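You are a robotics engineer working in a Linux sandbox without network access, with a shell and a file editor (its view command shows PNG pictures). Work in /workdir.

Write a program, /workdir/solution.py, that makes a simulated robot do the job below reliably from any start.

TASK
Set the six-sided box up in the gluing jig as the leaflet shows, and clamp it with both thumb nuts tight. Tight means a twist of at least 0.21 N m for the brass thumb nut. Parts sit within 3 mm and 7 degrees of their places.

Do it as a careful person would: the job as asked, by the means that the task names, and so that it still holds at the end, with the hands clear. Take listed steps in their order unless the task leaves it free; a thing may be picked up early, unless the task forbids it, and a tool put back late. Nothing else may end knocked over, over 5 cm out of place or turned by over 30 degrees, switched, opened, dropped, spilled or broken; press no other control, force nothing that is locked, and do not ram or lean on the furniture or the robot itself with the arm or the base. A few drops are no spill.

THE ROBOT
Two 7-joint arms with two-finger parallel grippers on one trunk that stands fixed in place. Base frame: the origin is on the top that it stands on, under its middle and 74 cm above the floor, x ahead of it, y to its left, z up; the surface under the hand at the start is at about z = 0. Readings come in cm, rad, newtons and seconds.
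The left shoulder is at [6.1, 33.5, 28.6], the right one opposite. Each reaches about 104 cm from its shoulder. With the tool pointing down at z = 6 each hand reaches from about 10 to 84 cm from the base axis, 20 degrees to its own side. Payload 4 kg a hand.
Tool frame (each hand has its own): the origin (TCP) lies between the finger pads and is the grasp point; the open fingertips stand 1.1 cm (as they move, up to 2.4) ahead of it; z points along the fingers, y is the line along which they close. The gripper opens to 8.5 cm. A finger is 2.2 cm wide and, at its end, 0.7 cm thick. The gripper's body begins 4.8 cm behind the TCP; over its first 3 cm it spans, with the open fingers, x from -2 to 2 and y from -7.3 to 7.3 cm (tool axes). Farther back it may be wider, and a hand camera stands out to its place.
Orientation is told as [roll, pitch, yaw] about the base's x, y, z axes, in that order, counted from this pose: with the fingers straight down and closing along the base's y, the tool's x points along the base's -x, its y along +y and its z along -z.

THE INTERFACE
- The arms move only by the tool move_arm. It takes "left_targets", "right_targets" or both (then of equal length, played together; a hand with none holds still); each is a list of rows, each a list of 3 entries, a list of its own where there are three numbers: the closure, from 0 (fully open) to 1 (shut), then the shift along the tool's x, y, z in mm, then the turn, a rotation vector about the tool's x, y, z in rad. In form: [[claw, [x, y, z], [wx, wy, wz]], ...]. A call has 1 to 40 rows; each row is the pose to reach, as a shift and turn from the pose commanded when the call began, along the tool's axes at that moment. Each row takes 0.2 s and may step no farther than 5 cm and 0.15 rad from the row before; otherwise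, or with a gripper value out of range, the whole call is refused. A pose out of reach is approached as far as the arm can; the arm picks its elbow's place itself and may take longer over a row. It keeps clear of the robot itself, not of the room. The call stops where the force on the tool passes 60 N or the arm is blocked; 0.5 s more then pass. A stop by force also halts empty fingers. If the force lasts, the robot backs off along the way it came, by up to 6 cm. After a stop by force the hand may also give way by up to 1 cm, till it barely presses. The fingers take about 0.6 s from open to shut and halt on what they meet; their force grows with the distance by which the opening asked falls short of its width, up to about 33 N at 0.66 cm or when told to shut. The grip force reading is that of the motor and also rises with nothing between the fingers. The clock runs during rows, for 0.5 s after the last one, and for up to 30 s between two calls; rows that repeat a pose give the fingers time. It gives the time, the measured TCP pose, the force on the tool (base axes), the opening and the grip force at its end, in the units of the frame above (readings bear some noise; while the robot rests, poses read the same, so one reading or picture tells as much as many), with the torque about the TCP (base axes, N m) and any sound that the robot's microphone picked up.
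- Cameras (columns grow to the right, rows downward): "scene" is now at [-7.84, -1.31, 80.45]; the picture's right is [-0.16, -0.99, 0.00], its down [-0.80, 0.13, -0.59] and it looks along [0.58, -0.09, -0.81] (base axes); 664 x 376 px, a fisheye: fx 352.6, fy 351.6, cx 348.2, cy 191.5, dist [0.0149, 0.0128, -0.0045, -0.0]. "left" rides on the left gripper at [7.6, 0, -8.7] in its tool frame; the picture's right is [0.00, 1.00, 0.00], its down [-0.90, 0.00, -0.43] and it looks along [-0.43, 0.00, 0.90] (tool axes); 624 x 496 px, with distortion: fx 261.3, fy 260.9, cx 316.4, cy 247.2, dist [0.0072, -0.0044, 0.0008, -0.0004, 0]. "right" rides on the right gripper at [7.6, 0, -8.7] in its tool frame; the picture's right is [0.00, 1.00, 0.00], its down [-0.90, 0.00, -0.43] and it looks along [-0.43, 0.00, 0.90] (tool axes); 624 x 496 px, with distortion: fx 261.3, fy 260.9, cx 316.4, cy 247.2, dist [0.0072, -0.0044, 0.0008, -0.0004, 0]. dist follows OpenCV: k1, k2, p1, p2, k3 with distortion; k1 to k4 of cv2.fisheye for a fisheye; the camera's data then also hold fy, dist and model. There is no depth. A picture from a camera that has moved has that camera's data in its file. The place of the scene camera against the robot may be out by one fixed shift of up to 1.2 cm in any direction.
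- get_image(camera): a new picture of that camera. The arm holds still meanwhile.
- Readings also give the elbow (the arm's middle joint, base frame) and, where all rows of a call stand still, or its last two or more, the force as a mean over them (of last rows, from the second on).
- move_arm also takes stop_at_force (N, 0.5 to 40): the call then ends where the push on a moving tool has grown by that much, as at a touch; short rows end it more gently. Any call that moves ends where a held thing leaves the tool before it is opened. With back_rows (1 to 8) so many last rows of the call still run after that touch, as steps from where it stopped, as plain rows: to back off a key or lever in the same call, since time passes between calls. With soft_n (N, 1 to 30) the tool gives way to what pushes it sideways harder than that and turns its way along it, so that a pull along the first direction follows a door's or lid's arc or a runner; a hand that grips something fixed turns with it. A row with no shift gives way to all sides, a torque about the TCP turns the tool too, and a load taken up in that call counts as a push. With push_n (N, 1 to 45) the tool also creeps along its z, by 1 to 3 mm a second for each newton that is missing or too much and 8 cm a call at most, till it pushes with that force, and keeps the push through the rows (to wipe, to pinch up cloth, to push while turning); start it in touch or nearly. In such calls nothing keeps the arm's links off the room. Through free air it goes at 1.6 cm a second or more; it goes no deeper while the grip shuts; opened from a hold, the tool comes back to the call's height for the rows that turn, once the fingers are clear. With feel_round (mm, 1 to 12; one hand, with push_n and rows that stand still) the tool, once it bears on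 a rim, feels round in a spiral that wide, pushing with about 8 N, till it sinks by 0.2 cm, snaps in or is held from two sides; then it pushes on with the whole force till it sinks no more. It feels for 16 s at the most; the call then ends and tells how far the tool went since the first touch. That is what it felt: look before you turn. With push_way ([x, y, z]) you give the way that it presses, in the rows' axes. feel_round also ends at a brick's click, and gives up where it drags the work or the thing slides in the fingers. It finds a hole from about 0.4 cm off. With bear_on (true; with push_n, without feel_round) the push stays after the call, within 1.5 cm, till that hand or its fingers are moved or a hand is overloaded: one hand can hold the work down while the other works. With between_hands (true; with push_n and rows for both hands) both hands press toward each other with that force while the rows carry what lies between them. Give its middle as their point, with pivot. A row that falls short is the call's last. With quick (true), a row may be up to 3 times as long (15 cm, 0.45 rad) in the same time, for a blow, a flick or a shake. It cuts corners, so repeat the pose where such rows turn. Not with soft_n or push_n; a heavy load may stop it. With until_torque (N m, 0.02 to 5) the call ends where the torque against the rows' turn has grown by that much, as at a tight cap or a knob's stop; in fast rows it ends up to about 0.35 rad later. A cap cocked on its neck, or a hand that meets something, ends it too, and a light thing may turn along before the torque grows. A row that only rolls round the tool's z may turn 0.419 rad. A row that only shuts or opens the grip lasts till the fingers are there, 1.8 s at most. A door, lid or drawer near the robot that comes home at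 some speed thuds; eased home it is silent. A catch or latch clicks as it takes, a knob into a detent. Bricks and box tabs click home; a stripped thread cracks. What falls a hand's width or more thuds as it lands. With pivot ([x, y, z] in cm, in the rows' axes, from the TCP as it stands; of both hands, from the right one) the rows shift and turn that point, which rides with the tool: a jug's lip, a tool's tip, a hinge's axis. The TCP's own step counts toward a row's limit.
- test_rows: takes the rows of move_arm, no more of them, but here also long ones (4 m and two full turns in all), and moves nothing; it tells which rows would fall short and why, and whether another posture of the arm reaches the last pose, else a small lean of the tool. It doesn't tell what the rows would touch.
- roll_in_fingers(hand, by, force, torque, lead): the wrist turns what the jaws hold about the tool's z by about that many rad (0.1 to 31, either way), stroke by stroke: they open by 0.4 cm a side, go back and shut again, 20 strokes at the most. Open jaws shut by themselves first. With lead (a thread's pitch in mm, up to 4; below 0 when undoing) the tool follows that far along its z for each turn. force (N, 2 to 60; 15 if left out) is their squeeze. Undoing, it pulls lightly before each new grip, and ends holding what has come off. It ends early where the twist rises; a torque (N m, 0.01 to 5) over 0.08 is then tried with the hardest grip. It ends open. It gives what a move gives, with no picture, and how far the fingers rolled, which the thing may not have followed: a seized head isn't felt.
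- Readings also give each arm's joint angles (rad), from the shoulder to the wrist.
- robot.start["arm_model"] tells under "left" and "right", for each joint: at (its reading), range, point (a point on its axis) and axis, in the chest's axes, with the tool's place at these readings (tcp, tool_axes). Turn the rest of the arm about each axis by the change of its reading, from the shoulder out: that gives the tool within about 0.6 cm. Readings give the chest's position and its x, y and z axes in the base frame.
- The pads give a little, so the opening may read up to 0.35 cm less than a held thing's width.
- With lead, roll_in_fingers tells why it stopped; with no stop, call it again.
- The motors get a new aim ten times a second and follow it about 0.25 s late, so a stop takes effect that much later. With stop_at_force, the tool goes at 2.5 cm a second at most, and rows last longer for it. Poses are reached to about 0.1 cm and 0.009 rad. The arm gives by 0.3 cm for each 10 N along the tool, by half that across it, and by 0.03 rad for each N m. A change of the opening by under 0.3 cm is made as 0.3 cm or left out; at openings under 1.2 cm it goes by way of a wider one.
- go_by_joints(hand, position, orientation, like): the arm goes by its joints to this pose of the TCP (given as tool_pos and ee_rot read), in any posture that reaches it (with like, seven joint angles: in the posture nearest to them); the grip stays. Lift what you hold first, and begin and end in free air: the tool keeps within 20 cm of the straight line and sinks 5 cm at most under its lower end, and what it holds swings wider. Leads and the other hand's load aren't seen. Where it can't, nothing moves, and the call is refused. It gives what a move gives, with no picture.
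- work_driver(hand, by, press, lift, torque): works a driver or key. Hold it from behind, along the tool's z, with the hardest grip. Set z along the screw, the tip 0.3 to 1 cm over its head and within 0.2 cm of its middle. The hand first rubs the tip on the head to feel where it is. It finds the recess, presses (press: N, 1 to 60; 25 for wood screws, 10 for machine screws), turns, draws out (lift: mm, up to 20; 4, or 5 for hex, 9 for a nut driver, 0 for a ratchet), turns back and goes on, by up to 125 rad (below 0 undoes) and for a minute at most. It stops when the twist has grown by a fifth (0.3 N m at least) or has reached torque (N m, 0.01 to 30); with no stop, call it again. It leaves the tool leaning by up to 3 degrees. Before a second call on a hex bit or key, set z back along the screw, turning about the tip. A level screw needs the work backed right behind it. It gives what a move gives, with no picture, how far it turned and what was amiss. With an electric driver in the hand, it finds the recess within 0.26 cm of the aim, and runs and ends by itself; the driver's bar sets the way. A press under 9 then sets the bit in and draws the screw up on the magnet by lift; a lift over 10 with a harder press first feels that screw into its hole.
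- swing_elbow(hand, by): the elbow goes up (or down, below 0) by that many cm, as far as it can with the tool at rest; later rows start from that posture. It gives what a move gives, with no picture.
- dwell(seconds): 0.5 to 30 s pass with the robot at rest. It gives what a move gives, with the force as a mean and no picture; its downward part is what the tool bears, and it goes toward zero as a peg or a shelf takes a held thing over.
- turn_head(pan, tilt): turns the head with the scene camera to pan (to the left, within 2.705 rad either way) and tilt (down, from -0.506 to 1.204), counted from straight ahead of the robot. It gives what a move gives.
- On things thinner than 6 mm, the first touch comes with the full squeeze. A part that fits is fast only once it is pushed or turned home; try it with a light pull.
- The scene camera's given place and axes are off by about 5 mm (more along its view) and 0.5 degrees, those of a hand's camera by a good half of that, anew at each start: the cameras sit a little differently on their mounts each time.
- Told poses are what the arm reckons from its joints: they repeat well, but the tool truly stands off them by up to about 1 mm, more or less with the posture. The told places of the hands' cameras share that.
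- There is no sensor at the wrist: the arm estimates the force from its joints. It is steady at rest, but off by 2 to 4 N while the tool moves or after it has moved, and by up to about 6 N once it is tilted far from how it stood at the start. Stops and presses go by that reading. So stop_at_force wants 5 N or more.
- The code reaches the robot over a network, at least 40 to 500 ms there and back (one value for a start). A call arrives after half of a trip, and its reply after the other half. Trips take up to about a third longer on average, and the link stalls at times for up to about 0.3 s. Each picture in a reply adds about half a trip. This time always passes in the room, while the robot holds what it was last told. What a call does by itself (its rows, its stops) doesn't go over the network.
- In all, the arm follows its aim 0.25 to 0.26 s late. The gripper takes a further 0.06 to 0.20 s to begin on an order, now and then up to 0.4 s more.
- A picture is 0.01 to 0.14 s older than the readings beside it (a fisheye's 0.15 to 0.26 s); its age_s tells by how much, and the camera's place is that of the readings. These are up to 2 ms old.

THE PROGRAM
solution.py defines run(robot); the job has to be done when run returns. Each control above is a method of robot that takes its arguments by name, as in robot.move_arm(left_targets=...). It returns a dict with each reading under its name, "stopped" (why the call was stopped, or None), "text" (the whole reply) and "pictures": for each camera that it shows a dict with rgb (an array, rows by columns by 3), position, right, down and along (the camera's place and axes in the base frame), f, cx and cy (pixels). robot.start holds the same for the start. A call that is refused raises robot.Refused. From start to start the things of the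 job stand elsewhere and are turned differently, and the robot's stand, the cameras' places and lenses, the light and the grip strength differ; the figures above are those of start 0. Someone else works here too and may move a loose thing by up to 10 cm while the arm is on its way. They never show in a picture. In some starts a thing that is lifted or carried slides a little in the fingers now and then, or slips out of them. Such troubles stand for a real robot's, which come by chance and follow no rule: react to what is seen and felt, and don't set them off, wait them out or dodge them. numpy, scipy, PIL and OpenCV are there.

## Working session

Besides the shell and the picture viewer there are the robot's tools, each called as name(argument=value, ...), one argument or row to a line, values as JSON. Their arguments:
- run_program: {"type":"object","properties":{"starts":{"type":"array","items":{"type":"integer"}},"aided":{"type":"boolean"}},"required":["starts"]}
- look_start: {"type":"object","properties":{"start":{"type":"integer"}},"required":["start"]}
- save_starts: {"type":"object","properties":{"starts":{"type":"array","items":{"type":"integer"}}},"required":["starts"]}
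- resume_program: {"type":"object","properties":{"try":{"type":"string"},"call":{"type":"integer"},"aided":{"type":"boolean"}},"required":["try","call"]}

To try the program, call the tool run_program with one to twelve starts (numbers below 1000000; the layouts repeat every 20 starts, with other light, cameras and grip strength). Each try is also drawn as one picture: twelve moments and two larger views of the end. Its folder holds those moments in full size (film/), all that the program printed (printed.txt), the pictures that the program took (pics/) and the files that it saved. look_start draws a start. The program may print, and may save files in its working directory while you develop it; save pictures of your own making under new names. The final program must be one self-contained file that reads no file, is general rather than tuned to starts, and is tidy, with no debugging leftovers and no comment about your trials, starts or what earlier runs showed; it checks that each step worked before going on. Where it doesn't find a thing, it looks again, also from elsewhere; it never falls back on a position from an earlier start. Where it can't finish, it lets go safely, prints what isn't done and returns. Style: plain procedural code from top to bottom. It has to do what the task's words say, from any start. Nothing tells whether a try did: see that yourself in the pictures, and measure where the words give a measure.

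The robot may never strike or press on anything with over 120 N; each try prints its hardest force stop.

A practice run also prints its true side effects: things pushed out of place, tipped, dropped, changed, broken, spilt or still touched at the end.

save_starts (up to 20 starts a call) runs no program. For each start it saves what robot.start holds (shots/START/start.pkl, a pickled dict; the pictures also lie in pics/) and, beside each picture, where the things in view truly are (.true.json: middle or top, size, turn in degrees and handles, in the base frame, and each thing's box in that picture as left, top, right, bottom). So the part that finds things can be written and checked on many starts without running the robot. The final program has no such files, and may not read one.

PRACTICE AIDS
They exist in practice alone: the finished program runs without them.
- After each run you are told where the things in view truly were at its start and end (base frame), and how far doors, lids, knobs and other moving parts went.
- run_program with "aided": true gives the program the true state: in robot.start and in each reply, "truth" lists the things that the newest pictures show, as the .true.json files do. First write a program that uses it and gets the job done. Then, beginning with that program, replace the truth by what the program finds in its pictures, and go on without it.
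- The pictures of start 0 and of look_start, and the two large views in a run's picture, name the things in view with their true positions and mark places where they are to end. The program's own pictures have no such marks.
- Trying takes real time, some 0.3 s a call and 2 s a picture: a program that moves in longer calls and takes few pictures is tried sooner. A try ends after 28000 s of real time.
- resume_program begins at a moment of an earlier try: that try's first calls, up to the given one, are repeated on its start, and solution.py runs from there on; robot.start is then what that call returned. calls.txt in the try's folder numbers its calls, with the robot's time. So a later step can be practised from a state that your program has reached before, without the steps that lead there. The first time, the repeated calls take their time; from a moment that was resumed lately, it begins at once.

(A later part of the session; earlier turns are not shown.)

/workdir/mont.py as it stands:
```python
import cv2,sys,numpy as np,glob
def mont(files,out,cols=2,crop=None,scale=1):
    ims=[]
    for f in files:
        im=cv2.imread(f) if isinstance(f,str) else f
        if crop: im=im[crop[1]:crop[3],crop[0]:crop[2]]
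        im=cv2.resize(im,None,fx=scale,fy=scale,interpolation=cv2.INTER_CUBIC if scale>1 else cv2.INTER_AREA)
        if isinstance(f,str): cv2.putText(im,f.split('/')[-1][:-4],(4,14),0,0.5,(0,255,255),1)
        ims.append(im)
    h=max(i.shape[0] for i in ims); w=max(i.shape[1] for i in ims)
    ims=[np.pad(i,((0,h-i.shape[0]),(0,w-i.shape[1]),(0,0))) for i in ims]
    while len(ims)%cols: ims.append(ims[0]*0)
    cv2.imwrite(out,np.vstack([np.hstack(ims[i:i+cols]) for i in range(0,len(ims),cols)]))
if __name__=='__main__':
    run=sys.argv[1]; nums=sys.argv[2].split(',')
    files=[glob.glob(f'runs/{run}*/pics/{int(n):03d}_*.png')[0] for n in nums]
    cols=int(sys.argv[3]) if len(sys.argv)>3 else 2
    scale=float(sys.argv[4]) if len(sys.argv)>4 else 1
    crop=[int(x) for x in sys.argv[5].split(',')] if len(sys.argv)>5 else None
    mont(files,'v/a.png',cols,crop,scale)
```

View /workdir/v/a.png

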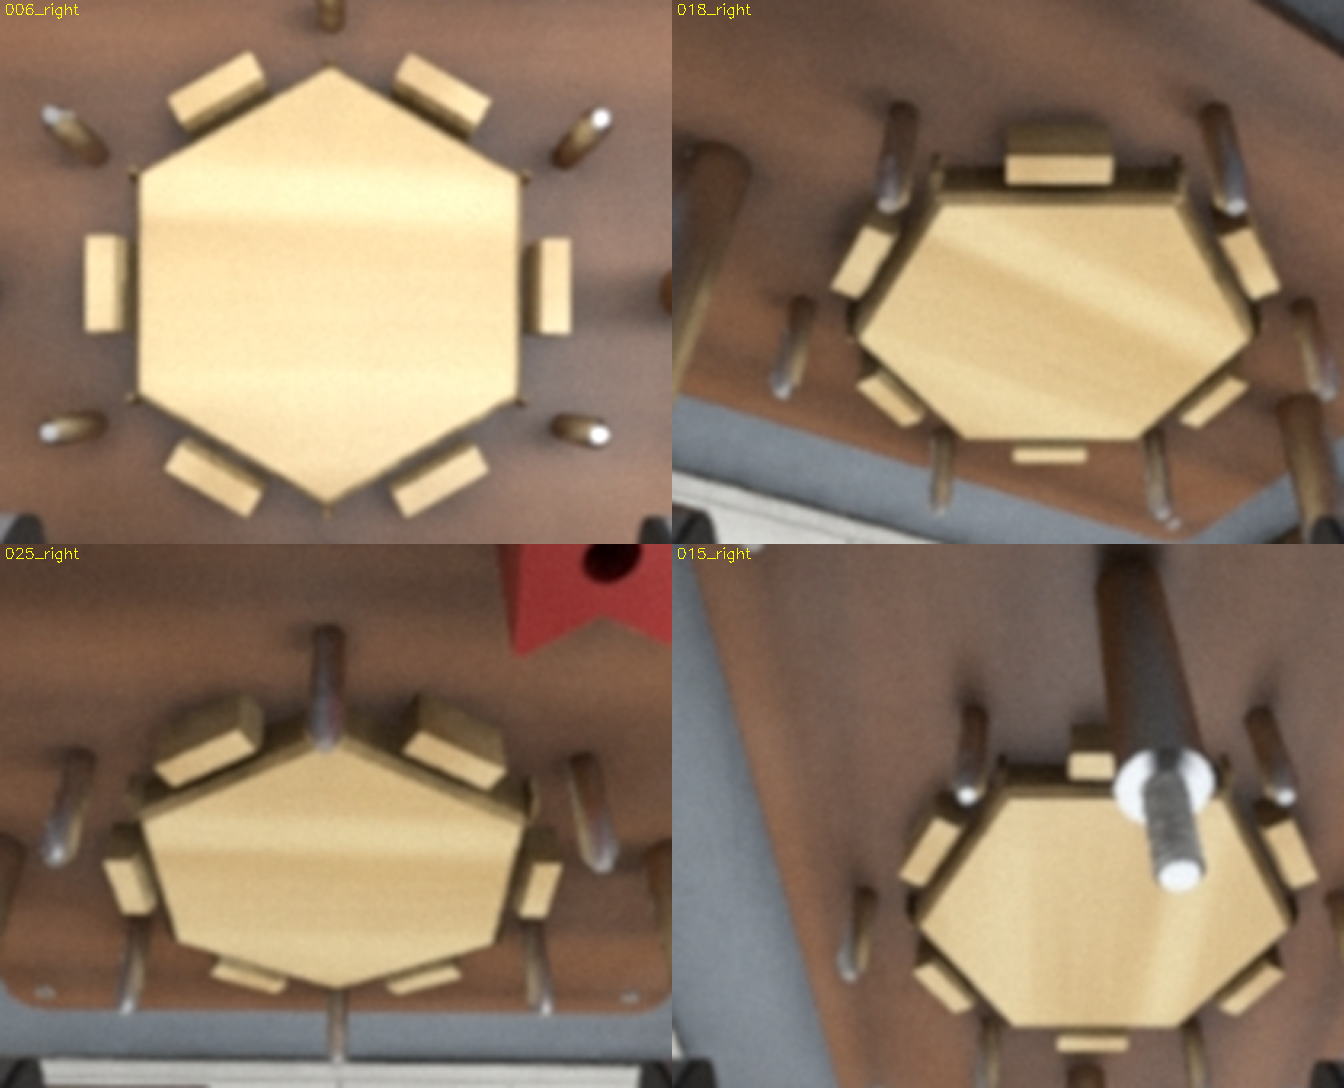

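```bash
cd /workdir; cat > vis0.py <<'E'
import numpy as np, cv2, json, glob
from scipy.optimize import least_squares
from scipy.spatial.transform import Rotation as Rot
from scipy.ndimage import map_coordinates
def load(f):
    d=json.load(open(f[:-4]+'.json'))
    for k in ('position','right','down','along','dist'): d[k]=np.array(d[k],float)
    d['rgb']=cv2.imread(f)[:,:,::-1].copy(); d['file']=f
    return d
def rpic(run,n): return load(glob.glob(f'runs/{run}*/pics/{int(n):03d}_*.png')[0])
def cam(p,m=None):
    A=np.array([p['right'],p['down'],p['along']]).T
    U,_,V=np.linalg.svd(A); A=U@V
    c=p['position']
    if m is not None:
        c=c+A@m[:3]; A=A@Rot.from_rotvec(m[3:6]).as_matrix()
    return c,A
def proj(p,P,m=None):
    c,A=cam(p,m)
    q=(np.asarray(P,float)-c)@A
    x=q[...,0]/q[...,2]; y=q[...,1]/q[...,2]
    k1,k2,p1,p2,k3=p['dist']; r2=x*x+y*y; g=1+r2*(k1+r2*(k2+r2*k3))
    return np.stack([p['f']*(x*g+2*p1*x*y+p2*(r2+2*x*x))+p['cx'],p['fy']*(y*g+p1*(r2+2*y*y)+2*p2*x*y)+p['cy']],-1)
def ray(p,uv,m=None):
    c,A=cam(p,m)
    K=np.array([[p['f'],0,p['cx']],[0,p['fy'],p['cy']],[0,0,1]])
    xy=cv2.undistortPoints(np.array(uv,float).reshape(-1,1,2),K,p['dist']).reshape(-1,2)
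    d=np.c_[xy,np.ones(len(xy))]@A.T
    return c,d/np.linalg.norm(d,axis=1)[:,None]
def tri(obs,m=None):
    M=np.zeros((3,3)); b=np.zeros(3)
    for p,uv in obs:
        c,d=ray(p,uv,m); d=d[0]; Q=np.eye(3)-np.outer(d,d); M+=Q; b+=Q@c
    X=np.linalg.solve(M,b)
    return X,[np.round(proj(p,X,m)-uv,1) for p,uv in obs]
def edges(p,uv,n,r):
    im=p.setdefault('f32',cv2.GaussianBlur(p['rgb'].astype(np.float32),(0,0),0.6))
    s=np.arange(-r-1,r+1.01,0.5)
    t=np.c_[-n[:,1],n[:,0]]
    prof=0
    for k in (-1.2,0,1.2):
        xy=(uv+k*t)[:,None,:]+s[None,:,None]*n[:,None,:]
        prof=prof+cv2.remap(im,xy[...,0].astype(np.float32),xy[...,1].astype(np.float32),cv2.INTER_LINEAR,borderMode=cv2.BORDER_REPLICATE)/3
    g=np.linalg.norm(prof[:,2:]-prof[:,:-2],axis=2); s=s[1:-1]
    i=np.argmax(g[:,1:-1]*np.exp(-0.5*(s[1:-1]/r)**2),1)+1; a=np.arange(len(i))
    l,c,rr=g[a,i-1],g[a,i],g[a,i+1]
    ok=(c>=l)&(c>=rr)&(c>6)&(uv[:,0]>3)&(uv[:,1]>3)&(uv[:,0]<620)&(uv[:,1]<492)
    return s[i]+0.25*np.clip((l-rr)/np.minimum(l-2*c+rr,-1e-6),-2,2),ok,c
def seg(a,b,n):
    a=np.array(a,float);b=np.array(b,float); t=(np.arange(n)+1)/(n+1)
    return np.c_[a+t[:,None]*(b-a),np.tile((b-a)/np.linalg.norm(b-a),(n,1))]
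def poly(V,z,n):
    return np.vstack([seg([*V[i],z],[*V[(i+1)%len(V)],z],n) for i in range(len(V))])
def circ(x,y,z,r,n):
    a=np.arange(n)*2*np.pi/n
    return np.c_[x+r*np.cos(a),y+r*np.sin(a),np.full(n,z),-np.sin(a),np.cos(a),np.zeros(n)]
def place(S,x,y,yaw,z=0):
    R=Rot.from_euler('z',yaw).as_matrix()
    return np.c_[S[:,:3]@R.T+[x,y,z],S[:,3:]@R.T]
def hexa(ap): 
    a=np.arange(6)*np.pi/3
    return ap/np.cos(np.pi/6)*np.c_[np.cos(a),np.sin(a)]
def fit(pics,model,x0,sig,radii=(6,4,2.5,1.5,1.5),mfun=None):
    x0=np.array(x0,float); x=x0.copy(); sig=np.array(sig,float)
    for r in radii:
        obs=[]
        for j,p in enumerate(pics):
            S=model(x,j); m=mfun(x,j) if mfun else None
            uv=proj(p,S[:,:3],m); t=proj(p,S[:,:3]+0.01*S[:,3:],m)-uv; t/=np.linalg.norm(t,axis=1)[:,None]
            n=np.c_[t[:,1],-t[:,0]]
            d,ok,g=edges(p,uv,n,r)
            obs.append((uv+d[:,None]*n,n,ok))
        def res(x):
            out=[]
            for j,p in enumerate(pics):
                q,n,ok=obs[j]
                out.append(((proj(p,model(x,j)[:,:3],mfun(x,j) if mfun else None)-q)*n).sum(1)[ok])
            e=np.concatenate(out); s=r/5
            return np.r_[np.sign(e)*s*np.sqrt(np.log1p((e/s)**2))/0.5,(x-x0)/sig]
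        sol=least_squares(res,x,x_scale=sig,max_nfev=12); x=sol.x
    e=sol.fun[:-len(x)]*0.5
    return x,np.sqrt(np.diag(np.linalg.inv(sol.jac.T@sol.jac))),np.median(np.abs(e))
def draw(p,P,m=None,scale=3,crop=None,col=(0,255,0)):
    im=cv2.resize(p['rgb'][:,:,::-1],None,fx=scale,fy=scale,interpolation=cv2.INTER_CUBIC)
    for u in (proj(p,P[:,:3],m)+0.5)*scale-0.5:
        if abs(u).max()<1e4: cv2.circle(im,(int(round(u[0])),int(round(u[1]))),1,col,-1)
    if crop: im=im[int(crop[1]*scale):int(crop[3]*scale),int(crop[0]*scale):int(crop[2]*scale)]
    return im
E
cat > m1.py <<'E'
from vis0 import *
from mont import mont
np.set_printoptions(precision=3,suppress=True,linewidth=150)
pics=[rpic('003',n) for n in (4,6,8,11,15,18,20,22,25)]
def z(u,v,ox=0,oy=0): return np.array([(u-ox)/3.2+205,(v-oy)/3.2+130])
p6,p18,p25,p15=pics[1],pics[5],pics[8],pics[4]
print('core v far',tri([(p6,z(328,502)),(p25,z(337,988,0,544))]))
print('core v',tri([(p6,z(139,176)),(p25,z(143,822,0,544)),(p18,z(945,206,672,0))]))
print('core v',tri([(p6,z(521,178)),(p25,z(524,824,0,544))]))
print('pin',tri([(p6,z(601,118)),(p25,z(603,864,0,544))]))
print('pin',tri([(p6,z(51,116)),(p25,z(55,858,0,544)),(p18,z(889,206,672,0)),(p15,z(1285,796,672,544))]))
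print('stud',tri([(p6,np.array([76/1.2+40,191/1.2+40])),(p15,z(1181,874,672,544))]))
print('collar',tri([(p6,np.array([114/1.2+40,199/1.2+40])),(p15,z(1164,786,672,544))]))
print('screw',tri([(p6,np.array([170/1.2+40,99/1.2+40])),(p25,np.array([(795-672)/1.2+40,(580-456)/1.2+40]))]))
print('screw',tri([(p6,np.array([473/1.2+40,101/1.2+40])),(p25,np.array([(1191-672)/1.2+40,(584-456)/1.2+40]))]))
E
python3 m1.py
```

```text
core v far (array([42.691, -6.305,  2.578]), [array([0.2, 0. ]), array([-0.2,  0. ])])
core v (array([ 34.33 , -11.091,   2.651]), [array([ 0.9, -0.2]), array([0.2, 1.2]), array([-0.7, -1.3])])
core v (array([34.338, -1.362,  2.512]), [array([ 0.1, -0. ]), array([-0.1, -0. ])])
pin (array([33.418,  0.103,  4.543]), [array([ 0.2, -0. ]), array([-0.2, -0. ])])
pin (array([ 33.52 , -12.59 ,   4.611]), [array([1.5, 1.1]), array([1.6, 2.5]), array([ 0. , -0.2]), array([ 3.1, -2.5])])
stud (array([ 37.288, -15.899,  11.331]), [array([0.5, 2.6]), array([2.7, 0.3])])
collar (array([ 37.271, -15.885,   9.143]), [array([0.3, 2.5]), array([2.7, 0.2])])
screw (array([ 28.549, -17.328,   1.152]), [array([0.6, 0.2]), array([-0.8,  0.1])])
screw (array([28.605,  4.729,  1.213]), [array([ 0.4, -0.1]), array([-0.5, -0.1])])
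```

```bash
cd /workdir; cat > m2.py <<'E'
from vis0 import *
from mont import mont
np.set_printoptions(precision=3,suppress=True,linewidth=150)
pics=[rpic('003',n) for n in (4,6,8,11,15,18,20,22,25)]
names='x y yaw ap zc fi fo fl zf px py zp pr pz sr sz cz cr srad prad'.split()
def model(x,j):
    X,Y,yaw,ap,zc,fi,fo,fl,zf,px,py,zp,pr,pz,sr,sz,cz,cr,srad,prad=x[:20]
    S=[poly(hexa(ap),zc,10)]
    for k in range(6):
        S.append(place(poly([(fi,-fl),(fo,-fl),(fo,fl),(fi,fl)],zf,3),0,0,np.pi/6+k*np.pi/3))
        S.append(place(circ(pr,0,pz,prad,6),0,0,k*np.pi/3))
    S.append(poly([(-px,-py),(px,-py),(px,py),(-px,py)],zp,10))
    for s in (-1,1):
        S.append(circ(0,s*sr,sz,srad,10)); S.append(circ(0,s*sr,cz,cr,14))
    return place(np.vstack(S),X,Y,yaw)
x0=[37.13,-6.25,0,4.82,2.55,5.5,6.2,1.2,2.55,10,12.5,1.2,7.3,4.55,9.7,11.3,9.1,0.85,0.35,0.2]+[0]*6+[0]*6*len(pics)
sig=[.3,.3,.02]+[.3]*17+[.3]*3+[.005]*3+([.03]*3+[.0015]*3)*len(pics)
mf=lambda x,j:x[20:26]+x[26+6*j:32+6*j]
x,sd,med=fit(pics,model,x0,sig,mfun=mf,radii=(6,4,3,2,1.5,1.5))
for n,a,b in zip(names,x,sd): print(n,round(a,3),round(b,3))
print(x[20:26],sd[20:26],med); print(x[26:].reshape(-1,6))
np.save('jigfit.npy',x)
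mont([draw(pics[j],model(x,j),mf(x,j),2,(90,90,540,350)) for j in (1,5,8,3)],'v/a.png',2,scale=0.78)
E
time python3 m2.py
```

```text
x 37.044 0.02
y -6.003 0.016
yaw -0.001 0.002
ap 4.842 0.03
zc 2.596 0.042
fi 5.466 0.034
fo 6.236 0.039
fl 1.235 0.008
zf 2.584 0.042
px 9.986 0.062
py 12.478 0.077
zp 1.147 0.041
pr 7.401 0.046
pz 4.572 0.047
sr 9.807 0.061
sz 11.147 0.077
cz 8.942 0.066
cr 0.81 0.006
srad 0.297 0.004
prad 0.186 0.004
[ 0.355 -0.091 -0.074 -0.003 -0.    -0.003] [0.029 0.026 0.163 0.001 0.001 0.002] 0.09489189847225922
[[ 0.001  0.003  0.    -0.    -0.     0.   ]
 [ 0.005 -0.004  0.     0.     0.     0.001]
 [ 0.006 -0.005 -0.003  0.     0.     0.   ]
 [-0.009  0.007 -0.011 -0.001  0.    -0.001]
 [ 0.014  0.005  0.008 -0.     0.001  0.   ]
 [-0.019 -0.013  0.005  0.    -0.001 -0.   ]
 [-0.004 -0.007 -0.014 -0.    -0.     0.   ]
 [ 0.013  0.008  0.003  0.    -0.    -0.   ]
 [-0.003  0.005  0.009 -0.001 -0.    -0.   ]]
real	0m42.550s
user	0m47.439s
sys	0m0.164s
```

View /workdir/v/a.png

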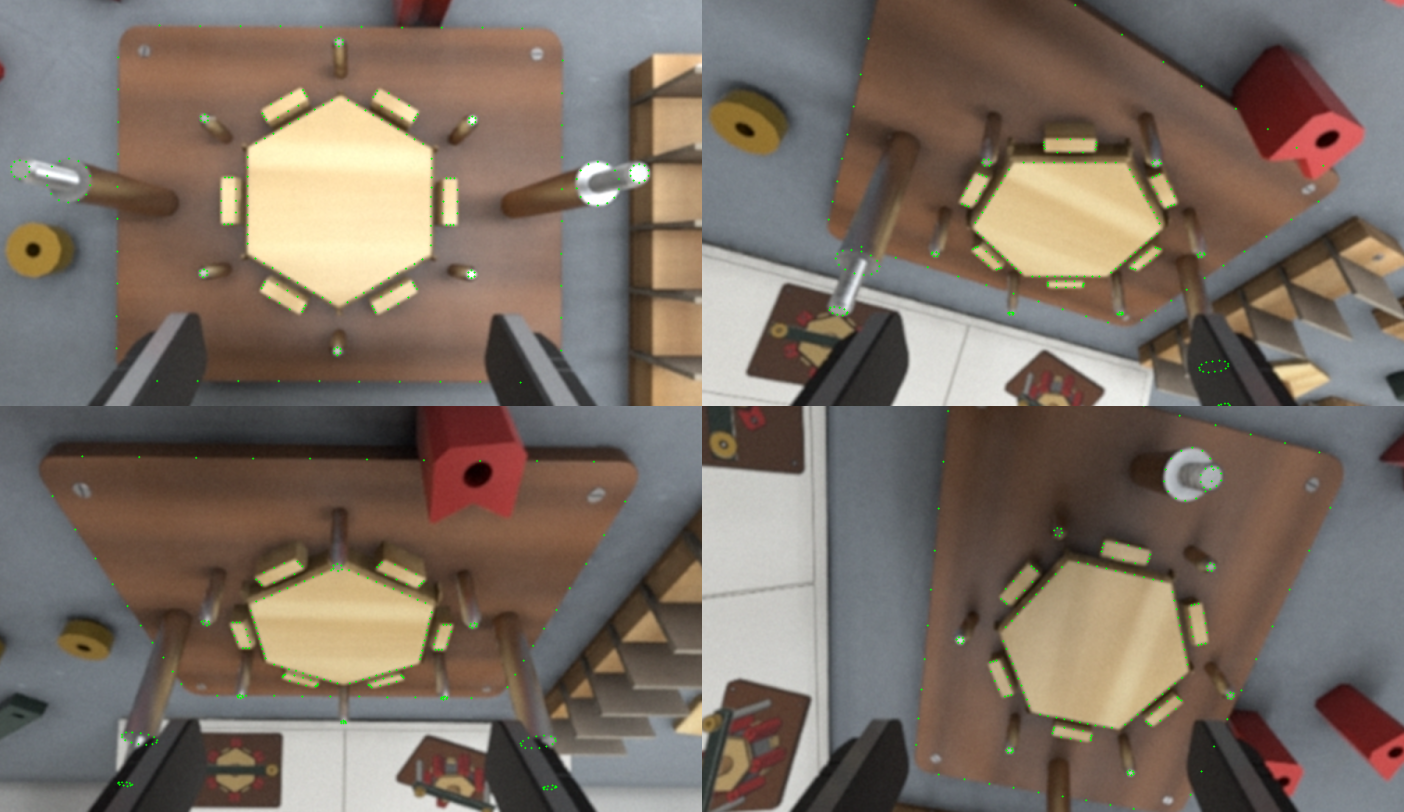

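```bash
cd /workdir; python3 - <<'E'
import pickle,numpy as np
for s in range(20):
    d=pickle.load(open(f'shots/{s}/start.pkl','rb'))
    p=d['pictures']['left']
    print(s,d['left_tool_pos'],np.round(d['left_ee_rot'],1),d['right_tool_pos'],np.round(d['right_ee_rot'],1),np.round(d['right_joint angles'],1),d['chest position'],round(p['f']),p['rgb'].shape[:2],np.round(d['pictures']['scene']['position']))
E
cat > lib1.py <<'E'
import numpy as np, cv2
from scipy.spatial.transform import Rotation as Rot
R0 = np.diag([-1., 1., -1.])
ST = {}
def note(r):
    ST['r'] = r
    return r
def pose(hand):
    r = ST['r']
    return np.array(r[hand+'_tool_pos'], float), Rot.from_euler('xyz', r[hand+'_ee_rot']).as_matrix() @ R0
def ori(yaw=0, pitch=0, roll=0):
    return Rot.from_euler('xyz', [roll, pitch, yaw], degrees=True).as_matrix() @ R0
def fk(model, q):
    R=np.eye(3); t=np.zeros(3); pts=[]; axs=[]
    for a,p,d in zip(np.array(model['axis']),np.array(model['point']),np.array(q)-model['at']):
        pts.append(R@p+t); axs.append(R@a)
        Q=cv2.Rodrigues(a/np.linalg.norm(a)*d)[0]
        t=R@(p-Q@p)+t; R=R@Q
    c=np.array([0,0,28.59])
    return R@model['tcp']+t+c, R@np.array(model['tool_axes']).T, np.array(pts)+c, np.array(axs)
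def ik(model,hand,p,R,q3=0.):
    w=np.array(p)-31*R[:,2]-[6,33*(1 if hand=='left' else -1),28.6]
    az=np.arctan2(w[1],w[0])
    q=np.array([-az if hand=='left' else az,0.3,q3,1.7,0,1.1,0.])
    _,Rq,_,ax=fk(model,q)
    e=Rq.T@R; q[6]=np.arctan2(e[1,0],e[0,0])*np.sign(ax[6]@Rq[:,2])
    for i in range(60):
        pq,Rq,pts,ax=fk(model,q)
        e=np.r_[(p-pq)/30,cv2.Rodrigues(R@Rq.T)[0].ravel()]
        if np.abs(e).max()<1e-4: break
        J=np.r_[np.cross(ax,pq-pts).T/30,ax.T]; J[:,2]=0
        d=J.T@np.linalg.solve(J@J.T+1e-4*np.eye(6),e); q+=d*min(1,0.4/np.abs(d).max())
    return (q+np.pi)%(2*np.pi)-np.pi, np.abs(e).max()
def show(tag,hand,p,R):
    r=ST['r']; pm,Rm=pose(hand)
    print(tag,hand[0],np.round(p,1),'err mm',np.round((pm-p)*10,1),'mrad',np.round(Rot.from_matrix(Rm@R.T).as_rotvec()*1000),r['stopped'],r[hand+'_force'],r[hand+'_width'],r['time'],np.round(r[hand+'_joint angles'],2))
def jump(robot,hand,p,R,q3=0.):
    p=np.array(p,float)
    q,e=ik(robot.start['arm_model'][hand],hand,p,R,q3)
    print('ik',np.round(q,2),e)
    note(robot.go_by_joints(hand=hand,position=list(p),orientation=list(Rot.from_matrix(R@R0).as_euler('xyz')),like=list(q)))
    ST[hand]=(p,R); show('jump',hand,p,R)
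def go(robot, hand, p, R, claw=0., step=4., hold=0, **kw):
    p0, Ra = ST[hand]; p=np.array(p,float)
    d = Ra.T @ (p - p0)
    w = Rot.from_matrix(Ra.T @ R).as_rotvec()
    n = int(max(1, np.ceil(np.linalg.norm(d)/step), np.ceil(np.linalg.norm(w)/0.13)))
    rows = [[claw, list(d*10*k/n), list(w*k/n)] for k in range(1, n+1)]
    r = note(robot.move_arm(**{hand+'_targets': rows+[rows[-1]]*hold}, **kw))
    ST[hand]=(p,R); show('go',hand,p,R)
    return r
E
cat lib1.py > solution.py; cat >> solution.py <<'E'
def run(robot):
    note(robot.start)
    jump(robot,'left',[35,40,35],ori())
    for yaw in (0,-90,-180,-270):
        R=ori(yaw)
        jump(robot,'right',[37,-6,24],R)
        go(robot,'right',[37,-6,15],R)
        note(robot.dwell(seconds=1)); show('dwell','right',*ST['right'])
        for k in range(3):
            p,Rc=ST['right']; pm,Rm=pose('right')
            go(robot,'right',p+np.array([37,-6,15])-pm,R@Rm.T@Rc); show('   true','right',np.array([37,-6,15]),R)
    # gripper seen from the side
    jump(robot,'left',[35,10,22],ori(90))
    jump(robot,'right',[35,-8,30],ori(90,-40))
    robot.get_image(camera='right')
    jump(robot,'left',[35,10,22],ori(180))
    robot.get_image(camera='right')
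    jump(robot,'left',[35,10,22],ori(270))
    for c in (0,0.5,0.7,0.96):
        go(robot,'left',[35,10,22],ori(270),c,hold=4)
        robot.get_image(camera='right')
    jump(robot,'left',[35,10,22],ori(180))
    robot.get_image(camera='right')
    jump(robot,'left',[35,40,35],ori())
    jump(robot,'right',[35,-25,30],ori(180,10))
    robot.get_image(camera='right')
    jump(robot,'right',[35,-5,30],ori(180,0))
    robot.get_image(camera='right')
    jump(robot,'right',[35,-30,30],ori(-90,0))
    robot.get_image(camera='right')
    jump(robot,'right',[40,-30,30],ori(0,25))
    robot.get_image(camera='right')
E
```

```text
0 [35.05, 13.93, 38.62] [-0. -0.  0.] [36.27, -10.19, 38.29] [0. 0. 0.] [ 0.4  0.2 -0.4  1.4  0.1  1.5  2.4] [-0.02, -0.02, 28.59] 261 (496, 624) [-8. -1. 80.]
1 [44.61, 11.06, 32.07] [ 0.  0. -0.] [39.4, -23.65, 37.09] [ 0. -0.  0.] [-0.8  0.3 -1.4  1.5  0.3  1.5  2.5] [-0.02, -0.01, 28.59] 261 (496, 624) [-9. -0. 79.]
2 [45.23, 8.07, 28.93] [0. 0. 0.] [39.12, -24.23, 36.76] [ 0.  0. -0.] [-0.8  0.4 -1.5  1.6  0.4  1.6  2.5] [-0.01, -0.02, 28.61] 261 (496, 624) [-6. -0. 83.]
3 [42.54, 17.38, 36.94] [0. 0. 0.] [34.47, -15.09, 38.69] [0. 0. 0.] [ 0.2  0.1 -0.4  1.5  0.   1.5  2.6] [-0.0, -0.0, 28.58] 261 (496, 624) [-8. -1. 80.]
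4 [48.05, 25.35, 30.39] [0. 0. 0.] [36.08, -10.84, 37.93] [0. 0. 0.] [ 0.4  0.2 -0.3  1.5  0.   1.5  2.5] [0.0, 0.01, 28.59] 261 (496, 624) [-7. -2. 82.]
5 [39.73, 37.1, 29.87] [ 0. -0.  0.] [45.12, -9.0, 31.53] [ 0.  0. -0.] [ 0.3  0.4 -0.4  1.4  0.2  1.4  2.5] [-0.01, -0.01, 28.57] 261 (496, 624) [-10.   2.  79.]
6 [42.61, 17.3, 31.63] [0. 0. 0.] [39.93, -22.94, 39.05] [ 0. -0.  0.] [-0.7  0.4 -1.5  1.5  0.4  1.6  2.4] [0.01, 0.0, 28.57] 261 (496, 624) [-8. -1. 80.]
7 [45.43, -7.02, 39.58] [0. 0. 0.] [46.3, -53.25, 31.82] [ 0. -0.  0.] [-0.   0.4  0.7  1.4 -0.2  1.4 -2.4] [0.01, -0.01, 28.59] 261 (496, 624) [-10.  -4.  79.]
8 [39.7, 23.25, 32.86] [0. 0. 0.] [36.59, -8.64, 38.54] [-0.  0. -0.] [ 0.6  0.2 -0.1  1.4  0.   1.6  2.5] [0.02, -0.0, 28.58] 261 (496, 624) [-6.  1. 83.]
9 [48.34, 39.89, 38.72] [0. 0. 0.] [36.72, -8.23, 32.51] [0. 0. 0.] [ 0.5  0.2 -0.3  1.6  0.1  1.4  2.4] [0.01, -0.01, 28.58] 261 (496, 624) [-7.  3. 82.]
10 [42.19, 18.33, 38.26] [0. 0. 0.] [41.95, -18.8, 32.74] [ 0. -0.  0.] [-0.4  0.3 -1.   1.6  0.3  1.4  2.5] [0.0, -0.01, 28.58] 261 (496, 624) [-9. -2. 80.]
11 [46.29, 28.46, 35.02] [ 0. -0.  0.] [44.89, -9.94, 30.65] [0. 0. 0.] [ 0.2  0.4 -0.5  1.4  0.2  1.4  2.4] [0.01, -0.0, 28.58] 261 (496, 624) [-7. -2. 82.]
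12 [42.51, 17.46, 31.29] [ 0.  0. -0.] [47.89, -25.79, 29.71] [ 0.  0. -0.] [-0.6  0.6 -1.2  1.5  0.5  1.4  2.5] [0.0, -0.0, 28.56] 261 (496, 624) [-9. -2. 80.]
13 [36.49, 9.09, 38.16] [ 0.  0. -0.] [47.66, -26.21, 31.84] [ 0. -0.  0.] [-0.6  0.6 -1.3  1.5  0.6  1.5  2.4] [-0.01, 0.01, 28.56] 261 (496, 624) [-9.  0. 79.]
14 [54.33, 1.63, 31.9] [ 0. -0.  0.] [45.61, -35.84, 30.04] [ 0. -0.  0.] [ 0.8  0.4  1.2  1.6 -0.4  1.4 -2.6] [-0.0, 0.01, 28.58] 261 (496, 624) [-7.  1. 82.]
15 [41.23, 20.21, 29.98] [ 0.  0. -0.] [44.13, -12.9, 32.29] [0. 0. 0.] [ 0.   0.4 -0.6  1.4  0.2  1.4  2.5] [0.01, -0.01, 28.58] 261 (496, 624) [-9. -3. 80.]
16 [41.63, 19.4, 38.19] [ 0.  0. -0.] [44.14, -12.92, 29.02] [ 0. -0. -0.] [ 0.   0.4 -0.7  1.5  0.3  1.3  2.4] [-0.0, 0.01, 28.59] 261 (496, 624) [-8. -1. 81.]
17 [41.61, 19.58, 30.57] [ 0. -0.  0.] [35.58, -12.3, 36.31] [0. 0. 0.] [ 0.2  0.1 -0.5  1.5  0.1  1.5  2.5] [-0.0, 0.0, 28.58] 261 (496, 624) [-7. -0. 82.]
18 [41.27, 20.09, 34.13] [ 0.  0. -0.] [49.11, -23.24, 28.69] [0. 0. 0.] [-0.4  0.5 -1.   1.5  0.5  1.4  2.5] [0.0, 0.01, 28.58] 261 (496, 624) [-10.   1.  79.]
19 [53.84, 7.26, 32.66] [0. 0. 0.] [37.94, -25.99, 36.37] [0. 0. 0.] [ 2.1 -0.5  1.3  1.7  0.5  1.6  2.3] [0.01, 0.01, 28.58] 261 (496, 624) [-7. -4. 83.]
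```

run_program(
  starts=[0],
)

```text
start 0: the program ran to its end; ended at 124 s after 50 calls; force stops 0; side effects: none; picture: runs/004_start0/film.png
truly, at the start (base frame, cm): small wall board middle [31.0, 13.5, 2.9], turned -90.0 degrees; small wall board middle [34.6, 13.5, 2.9], turned -90.0 degrees; small wall board middle [38.2, 13.5, 2.9], turned -90.0 degrees; small wall board middle [41.8, 13.5, 2.9], turned -90.0 degrees; small wall board middle [45.4, 13.5, 2.9], turned -90.0 degrees; small wall board middle [49.0, 13.5, 2.9], turned -90.0 degrees; red corner block middle [19.4, -4.8, 2.8], turned -33.0 degrees; red corner block middle [37.1, -46.7, 2.8], turned 114.0 degrees; red corner block middle [29.2, -27.5, 2.8], turned 129.0 degrees; red corner block middle [25.4, -1.6, 2.8], turned -174.0 degrees; red corner block middle [25.5, -44.2, 2.8], turned 141.0 degrees; red corner block middle [23.4, -19.6, 2.8], turned -117.0 degrees; six-sided bottom board middle [33.0, 27.5, 5.9], turned -180.0 degrees; pressing pad middle [49.7, 29.4, 1.5], turned 166.0 degrees; green clamp bar middle [56.5, -42.5, 0.7], turned -54.0 degrees; brass thumb nut middle [40.6, -30.7, 0.9], turned 72.0 degrees
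truly, at the end (base frame, cm): small wall board middle [31.0, 13.5, 2.9], turned -90.0 degrees; small wall board middle [34.6, 13.5, 2.9], turned -90.0 degrees; small wall board middle [38.2, 13.5, 2.9], turned -90.0 degrees; small wall board middle [41.8, 13.5, 2.9], turned -90.0 degrees; small wall board middle [45.4, 13.5, 2.9], turned -90.0 degrees; small wall board middle [49.0, 13.5, 2.9], turned -90.0 degrees; red corner block middle [19.4, -4.8, 2.8], turned -33.0 degrees; red corner block middle [37.1, -46.7, 2.8], turned 114.0 degrees; red corner block middle [29.2, -27.5, 2.8], turned 129.0 degrees; red corner block middle [25.4, -1.6, 2.8], turned -174.0 degrees; red corner block middle [25.5, -44.2, 2.8], turned 141.0 degrees; red corner block middle [23.4, -19.6, 2.8], turned -117.0 degrees; six-sided bottom board middle [33.0, 27.5, 5.9], turned -180.0 degrees; pressing pad middle [49.7, 29.4, 1.5], turned 166.0 degrees; green clamp bar middle [56.5, -42.5, 0.7], turned -54.0 degrees; brass thumb nut middle [40.6, -30.7, 0.9], turned 72.0 degrees
 1.8, -0.9] 8.51 68.1 [ 0.62  0.25 -0.05  1.87  0.02  1.02  0.88]
ik [ 0.17  0.07  0.    2.07 -0.82  1.04 -1.29] 1.942619454572044e-06
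jump r [35. -8. 30.] err mm [ 0.1 -0.1  0. ] mrad [-4. -2.  3.] None [-0.4, -1.4, -2.9] 8.51 71.7 [ 0.18  0.07  0.01  2.07 -0.82  1.04 -1.3 ]
ik [ 0.67  0.25  0.    1.88 -0.    1.02 -0.67] 2.167696002051874e-05
jump l [35. 10. 22.] err mm [ 0.4  0.7 -0.3] mrad [2. 0. 4.] None [0.8, -0.7, 1.1] 8.51 77.3 [ 0.68  0.25  0.02  1.88 -0.    1.02 -0.66]
ik [ 0.67  0.25  0.    1.88 -0.    1.02 -2.24] 2.165946591906239e-05
jump l [35. 10. 22.] err mm [ 0.1  0.5 -0.2] mrad [-0.  5.  2.] None [2.1, 0.1, 0.8] 8.51 82.9 [ 0.69  0.25  0.04  1.87 -0.01  1.02 -2.22]
go l [35. 10. 22.] err mm [0.  0.5 0. ] mrad [-0.  5.  2.] None [2.0, 0.3, 0.8] 8.51 84.6 [ 0.69  0.25  0.03  1.87 -0.01  1.02 -2.22]
go l [35. 10. 22.] err mm [0.  0.5 0. ] mrad [-0.  5.  2.] None [2.1, 0.2, 0.8] 4.29 86.9 [ 0.69  0.25  0.03  1.87 -0.01  1.02 -2.22]
go l [35. 10. 22.] err mm [ 0.   0.5 -0.1] mrad [-0.  5.  2.] None [2.1, 0.3, 0.8] 2.56 89.0 [ 0.69  0.25  0.03  1.87 -0.01  1.02 -2.22]
go l [35. 10. 22.] err mm [ 0.   0.5 -0.1] mrad [-0.  5.  2.] None [1.9, 0.2, 0.8] 0.35 91.3 [ 0.69  0.25  0.03  1.87 -0.01  1.02 -2.22]
ik [ 0.67  0.25  0.    1.88 -0.    1.02 -0.67] 2.167696002051874e-05
jump l [35. 10. 22.] err mm [-0.1  0.3  0.5] mrad [-4.  0. -1.] None [1.2, -1.3, 0.4] 0.35 96.9 [ 0.62  0.24 -0.06  1.88  0.01  1.02 -0.68]
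ik [-0.24 -0.03  0.    1.75 -0.    1.42 -2.9 ] 2.5669408595755763e-06
jump l [35. 40. 35.] err mm [0.  0.1 0. ] mrad [-3. -2.  2.] None [2.0, 1.1, 1.0] 0.35 104.4 [-0.   -0.04  0.23  1.76  0.    1.42 -2.91]
ik [ 0.32 -0.12  0.    2.01  0.06  1.09 -0.35] 1.4618300001837762e-05
jump r [ 35. -25.  30.] err mm [-0.4  0.3 -0.4] mrad [ 2. -3.  1.] None [1.4, 3.0, -3.6] 8.51 108.0 [ 0.25 -0.12 -0.07  2.01  0.05  1.08 -0.33]
ik [ 0.76  0.24  0.    1.6  -0.    1.3  -0.76] 5.758777837267341e-05
jump r [35. -5. 30.] err mm [-0.4  0.3  0. ] mrad [ 2. -4. -4.] None [2.1, 1.2, -1.9] 8.51 110.5 [ 0.74  0.24 -0.04  1.6   0.01  1.29 -0.78]
ik [ 0.1  -0.02  0.    1.9  -0.    1.26  1.47] 2.0675395005535316e-06
jump r [ 35. -30.  30.] err mm [-0.4  0.4  0. ] mrad [-0. -2. -0.] None [2.0, 2.0, -0.4] 8.51 118.0 [ 0.19 -0.02  0.09  1.91  0.    1.26  1.47]
ik [ 0.06  0.42  0.    1.44 -0.03  1.72  3.08] 3.752889009926245e-08
jump r [ 40. -30.  30.] err mm [-0.1  0.3  0.2] mrad [ 0.  2. -4.] None [1.2, 0.3, -3.2] 8.51 123.6 [-0.01  0.42 -0.1   1.44  0.    1.72  3.04]
```

```bash
cd /workdir; grep -v '^go\|^ik' runs/004_start0/printed.txt | head -22 | cut -c1-170; ls runs/004_start0/pics/*.png | xargs -n1 basename | tr '\n' ' '; python3 mont.py 004 $(ls runs/004_start0/pics/*_right.png | sed 's/.*\/\([0-9]*\)_.*/\1/' | sed -n '2,4p;6,8p' | paste -sd,) 3 1 100,100,540,496
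```

```text
jump l [35. 40. 35.] err mm [ 0.5 -0.2  0.2] mrad [0. 2. 0.] None [1.1, 0.6, 1.0] 8.51 16.4 [-0.14 -0.03  0.09  1.75  0.    1.42 -2.9 ]
jump r [37. -6. 24.] err mm [ 0.6  0.3 -0.7] mrad [-2.  0.  0.] None [1.4, 1.6, -1.0] 8.51 18.4 [ 0.71  0.31 -0.01  1.71  0.    1.12  2.42]
dwell r [37. -6. 15.] err mm [ 0.  -0.5  0.3] mrad [0. 0. 0.] None [2.1, 0.7, -0.6] 8.51 21.3 [ 0.69  0.43 -0.03  1.86  0.02  0.85  2.41]
   true r [37 -6 15] err mm [-0.1  1.   0.1] mrad [0. 0. 0.] None [2.1, 0.0, -0.4] 8.51 22.2 [ 0.7   0.43 -0.03  1.86  0.02  0.85  2.41]
   true r [37 -6 15] err mm [-0.2 -0.3  0. ] mrad [0. 0. 0.] None [1.2, -0.7, -0.2] 8.51 23.0 [ 0.69  0.43 -0.03  1.87  0.02  0.84  2.41]
   true r [37 -6 15] err mm [-0.2 -0.2  0.1] mrad [0. 0. 0.] None [1.2, -0.7, -0.1] 8.51 23.9 [ 0.69  0.43 -0.03  1.87  0.02  0.84  2.41]
jump r [37. -6. 24.] err mm [ 0.1  0.3 -0.2] mrad [ 0. -3.  2.] None [0.6, 0.5, -1.9] 8.51 29.3 [ 0.7   0.31 -0.02  1.71  0.01  1.12  0.85]
dwell r [37. -6. 15.] err mm [-0.1 -0.3  0.3] mrad [ 0. -4.  3.] None [2.2, 3.4, -2.6] 8.51 32.2 [ 0.69  0.43 -0.03  1.87  0.02  0.84  0.84]
   true r [37 -6 15] err mm [0.5 0.8 0.1] mrad [ 2.  5. -7.] None [2.5, 1.4, -2.7] 8.51 33.0 [ 0.69  0.44 -0.03  1.86  0.01  0.85  0.84]
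   true r [37 -6 15] err mm [-0.8 -0.6 -0.5] mrad [ 0. -4.  3.] None [1.1, 0.8, -1.1] 8.51 33.9 [ 0.69  0.43 -0.03  1.87  0.02  0.84  0.84]
   true r [37 -6 15] err mm [ 0.7  0.  -0.3] mrad [2. 5. 4.] None [0.9, 2.2, -1.6] 8.51 34.8 [ 0.68  0.44 -0.04  1.86  0.01  0.85  0.85]
jump r [37. -6. 24.] err mm [-0.6 -0.2  0.5] mrad [ 0. -2.  4.] None [1.3, 0.5, -2.6] 8.51 40.1 [ 0.72  0.31  0.01  1.71 -0.    1.12 -0.71]
dwell r [37. -6. 15.] err mm [ 0.3 -0.2  0. ] mrad [ 0. -2.  4.] None [-0.7, 0.1, 0.4] 8.51 43.0 [ 0.72  0.43  0.    1.87  0.    0.84 -0.71]
   true r [37 -6 15] err mm [-0.7 -0.4  0. ] mrad [-2. -1. -6.] None [0.3, 0.8, 0.5] 8.51 43.9 [ 0.72  0.43  0.01  1.87 -0.    0.84 -0.72]
   true r [37 -6 15] err mm [0.7 0.6 0. ] mrad [-0.  7.  4.] None [1.0, 0.6, -0.8] 8.51 44.7 [ 0.71  0.44  0.    1.86 -0.01  0.85 -0.7 ]
   true r [37 -6 15] err mm [-1.  -0.1 -0.2] mrad [ 0. -2.  4.] None [2.7, 0.0, -1.8] 8.51 45.5 [ 0.72  0.43  0.    1.87  0.    0.84 -0.71]
jump r [37. -6. 24.] err mm [-0.4  0.   0.5] mrad [ 2. -3.  0.] None [-0.5, 2.3, -1.8] 8.51 50.9 [ 0.75  0.3   0.04  1.72 -0.01  1.12 -2.27]
dwell r [37. -6. 15.] err mm [ 0.3 -0.1  0.1] mrad [ 2. -3.  0.] None [0.9, 0.4, 0.0] 8.51 53.8 [ 0.72  0.43  0.01  1.87 -0.    0.84 -2.28]
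   true r [37 -6 15] err mm [ 0.3 -0.1  0.1] mrad [ 2. -3.  0.] None [0.9, 0.3, 0.0] 8.51 54.6 [ 0.72  0.43  0.01  1.87 -0.    0.84 -2.28]
   true r [37 -6 15] err mm [-0.8  0.2  0.3] mrad [-7.  7.  2.] None [1.2, -1.1, -0.9] 8.51 55.5 [ 0.72  0.44  0.01  1.86 -0.    0.86 -2.28]
   true r [37 -6 15] err mm [ 0.1 -0.3 -0.1] mrad [ 2. -3.  0.] None [2.5, 0.1, -1.7] 8.51 56.3 [ 0.72  0.43  0.01  1.87 -0.    0.84 -2.28]
jump l [35. 10. 22.] err mm [-0.1  0.5 -0.3] mrad [4. 0. 0.] None [1.7, 1.8, -0.9] 8.51 68.1 [ 0.62  0.25 -0.05  1.87  0.02  1.02  0.88]
000_left.png 000_right.png 000_scene.png 037_right.png 040_right.png 044_right.png 046_right.png 049_right.png 051_right.png 054_right.png 058_right.png 061_right.png 064_right.png 066_right.png 
```

View /workdir/v/a.png

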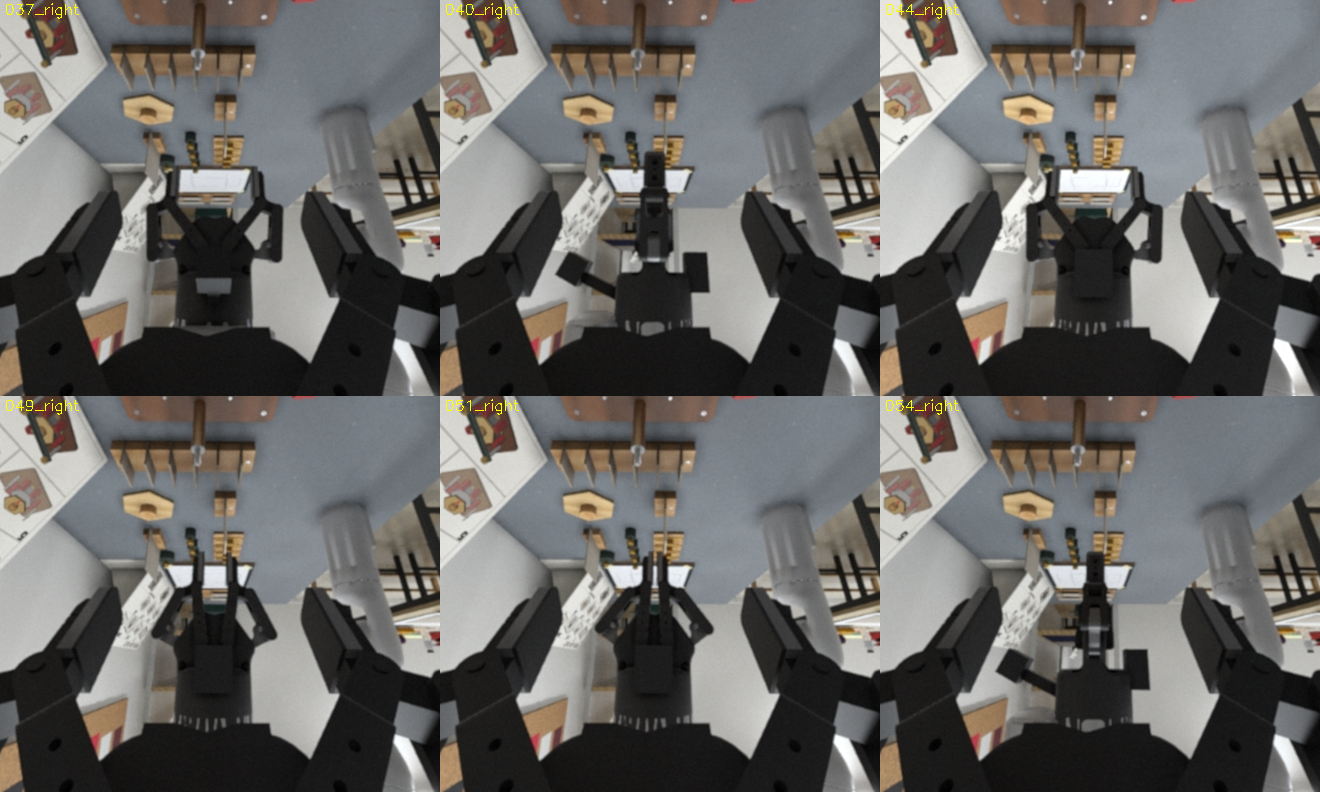

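```bash
cd /workdir; ls -l --time-style=full-iso solution.py runs/004_start0/ | cut -c30-; cat > m3.py <<'E'
from vis0 import *
from mont import mont
m=np.load('jigfit.npy')[20:26]
def rect(p,o,a,b,ra,rb,s=30):
    A,B=np.meshgrid(np.arange(ra[0],ra[1],1/s),np.arange(rb[0],rb[1],1/s))
    uv=proj(p,np.array(o)+A[...,None]*a+B[...,None]*b,m).astype(np.float32)
    im=cv2.remap(p['rgb'][:,:,::-1],uv[...,0],uv[...,1],cv2.INTER_CUBIC)
    im=(255*(im/255.)**0.55).astype(np.uint8)
    for i in range(ra[0],ra[1]):
        for j in range(rb[0],rb[1]):
            cv2.circle(im,((i-ra[0])*s,(j-rb[0])*s),2 if i and j else 3,(0,255,0) if i%5 or j%5 else (0,0,255),-1)
    return im
o=[35,10,22]; X=np.array([1,0,0]); Z=np.array([0,0,-1])
mont([rect(rpic('004',n),o,X,Z,(-11,11),(-15,4),20) for n in (44,46,49,51,54,40)],'v/a.png',3)
mont([rpic('004',n)['file'] for n in (58,61,64,66)],'v/b.png',2)
E
python3 m3.py
```

```text
 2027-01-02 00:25:47.746782201 +0000 solution.py



009 1970-01-01 00:00:00.000000000 +0000 calls.txt
096 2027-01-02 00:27:37.994786851 +0000 film
857 1970-01-01 00:00:00.000000000 +0000 film.png
096 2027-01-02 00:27:31.080972432 +0000 pics
106 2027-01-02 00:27:30.198786522 +0000 printed.txt
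836 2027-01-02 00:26:04.578557930 +0000 solution.py
```

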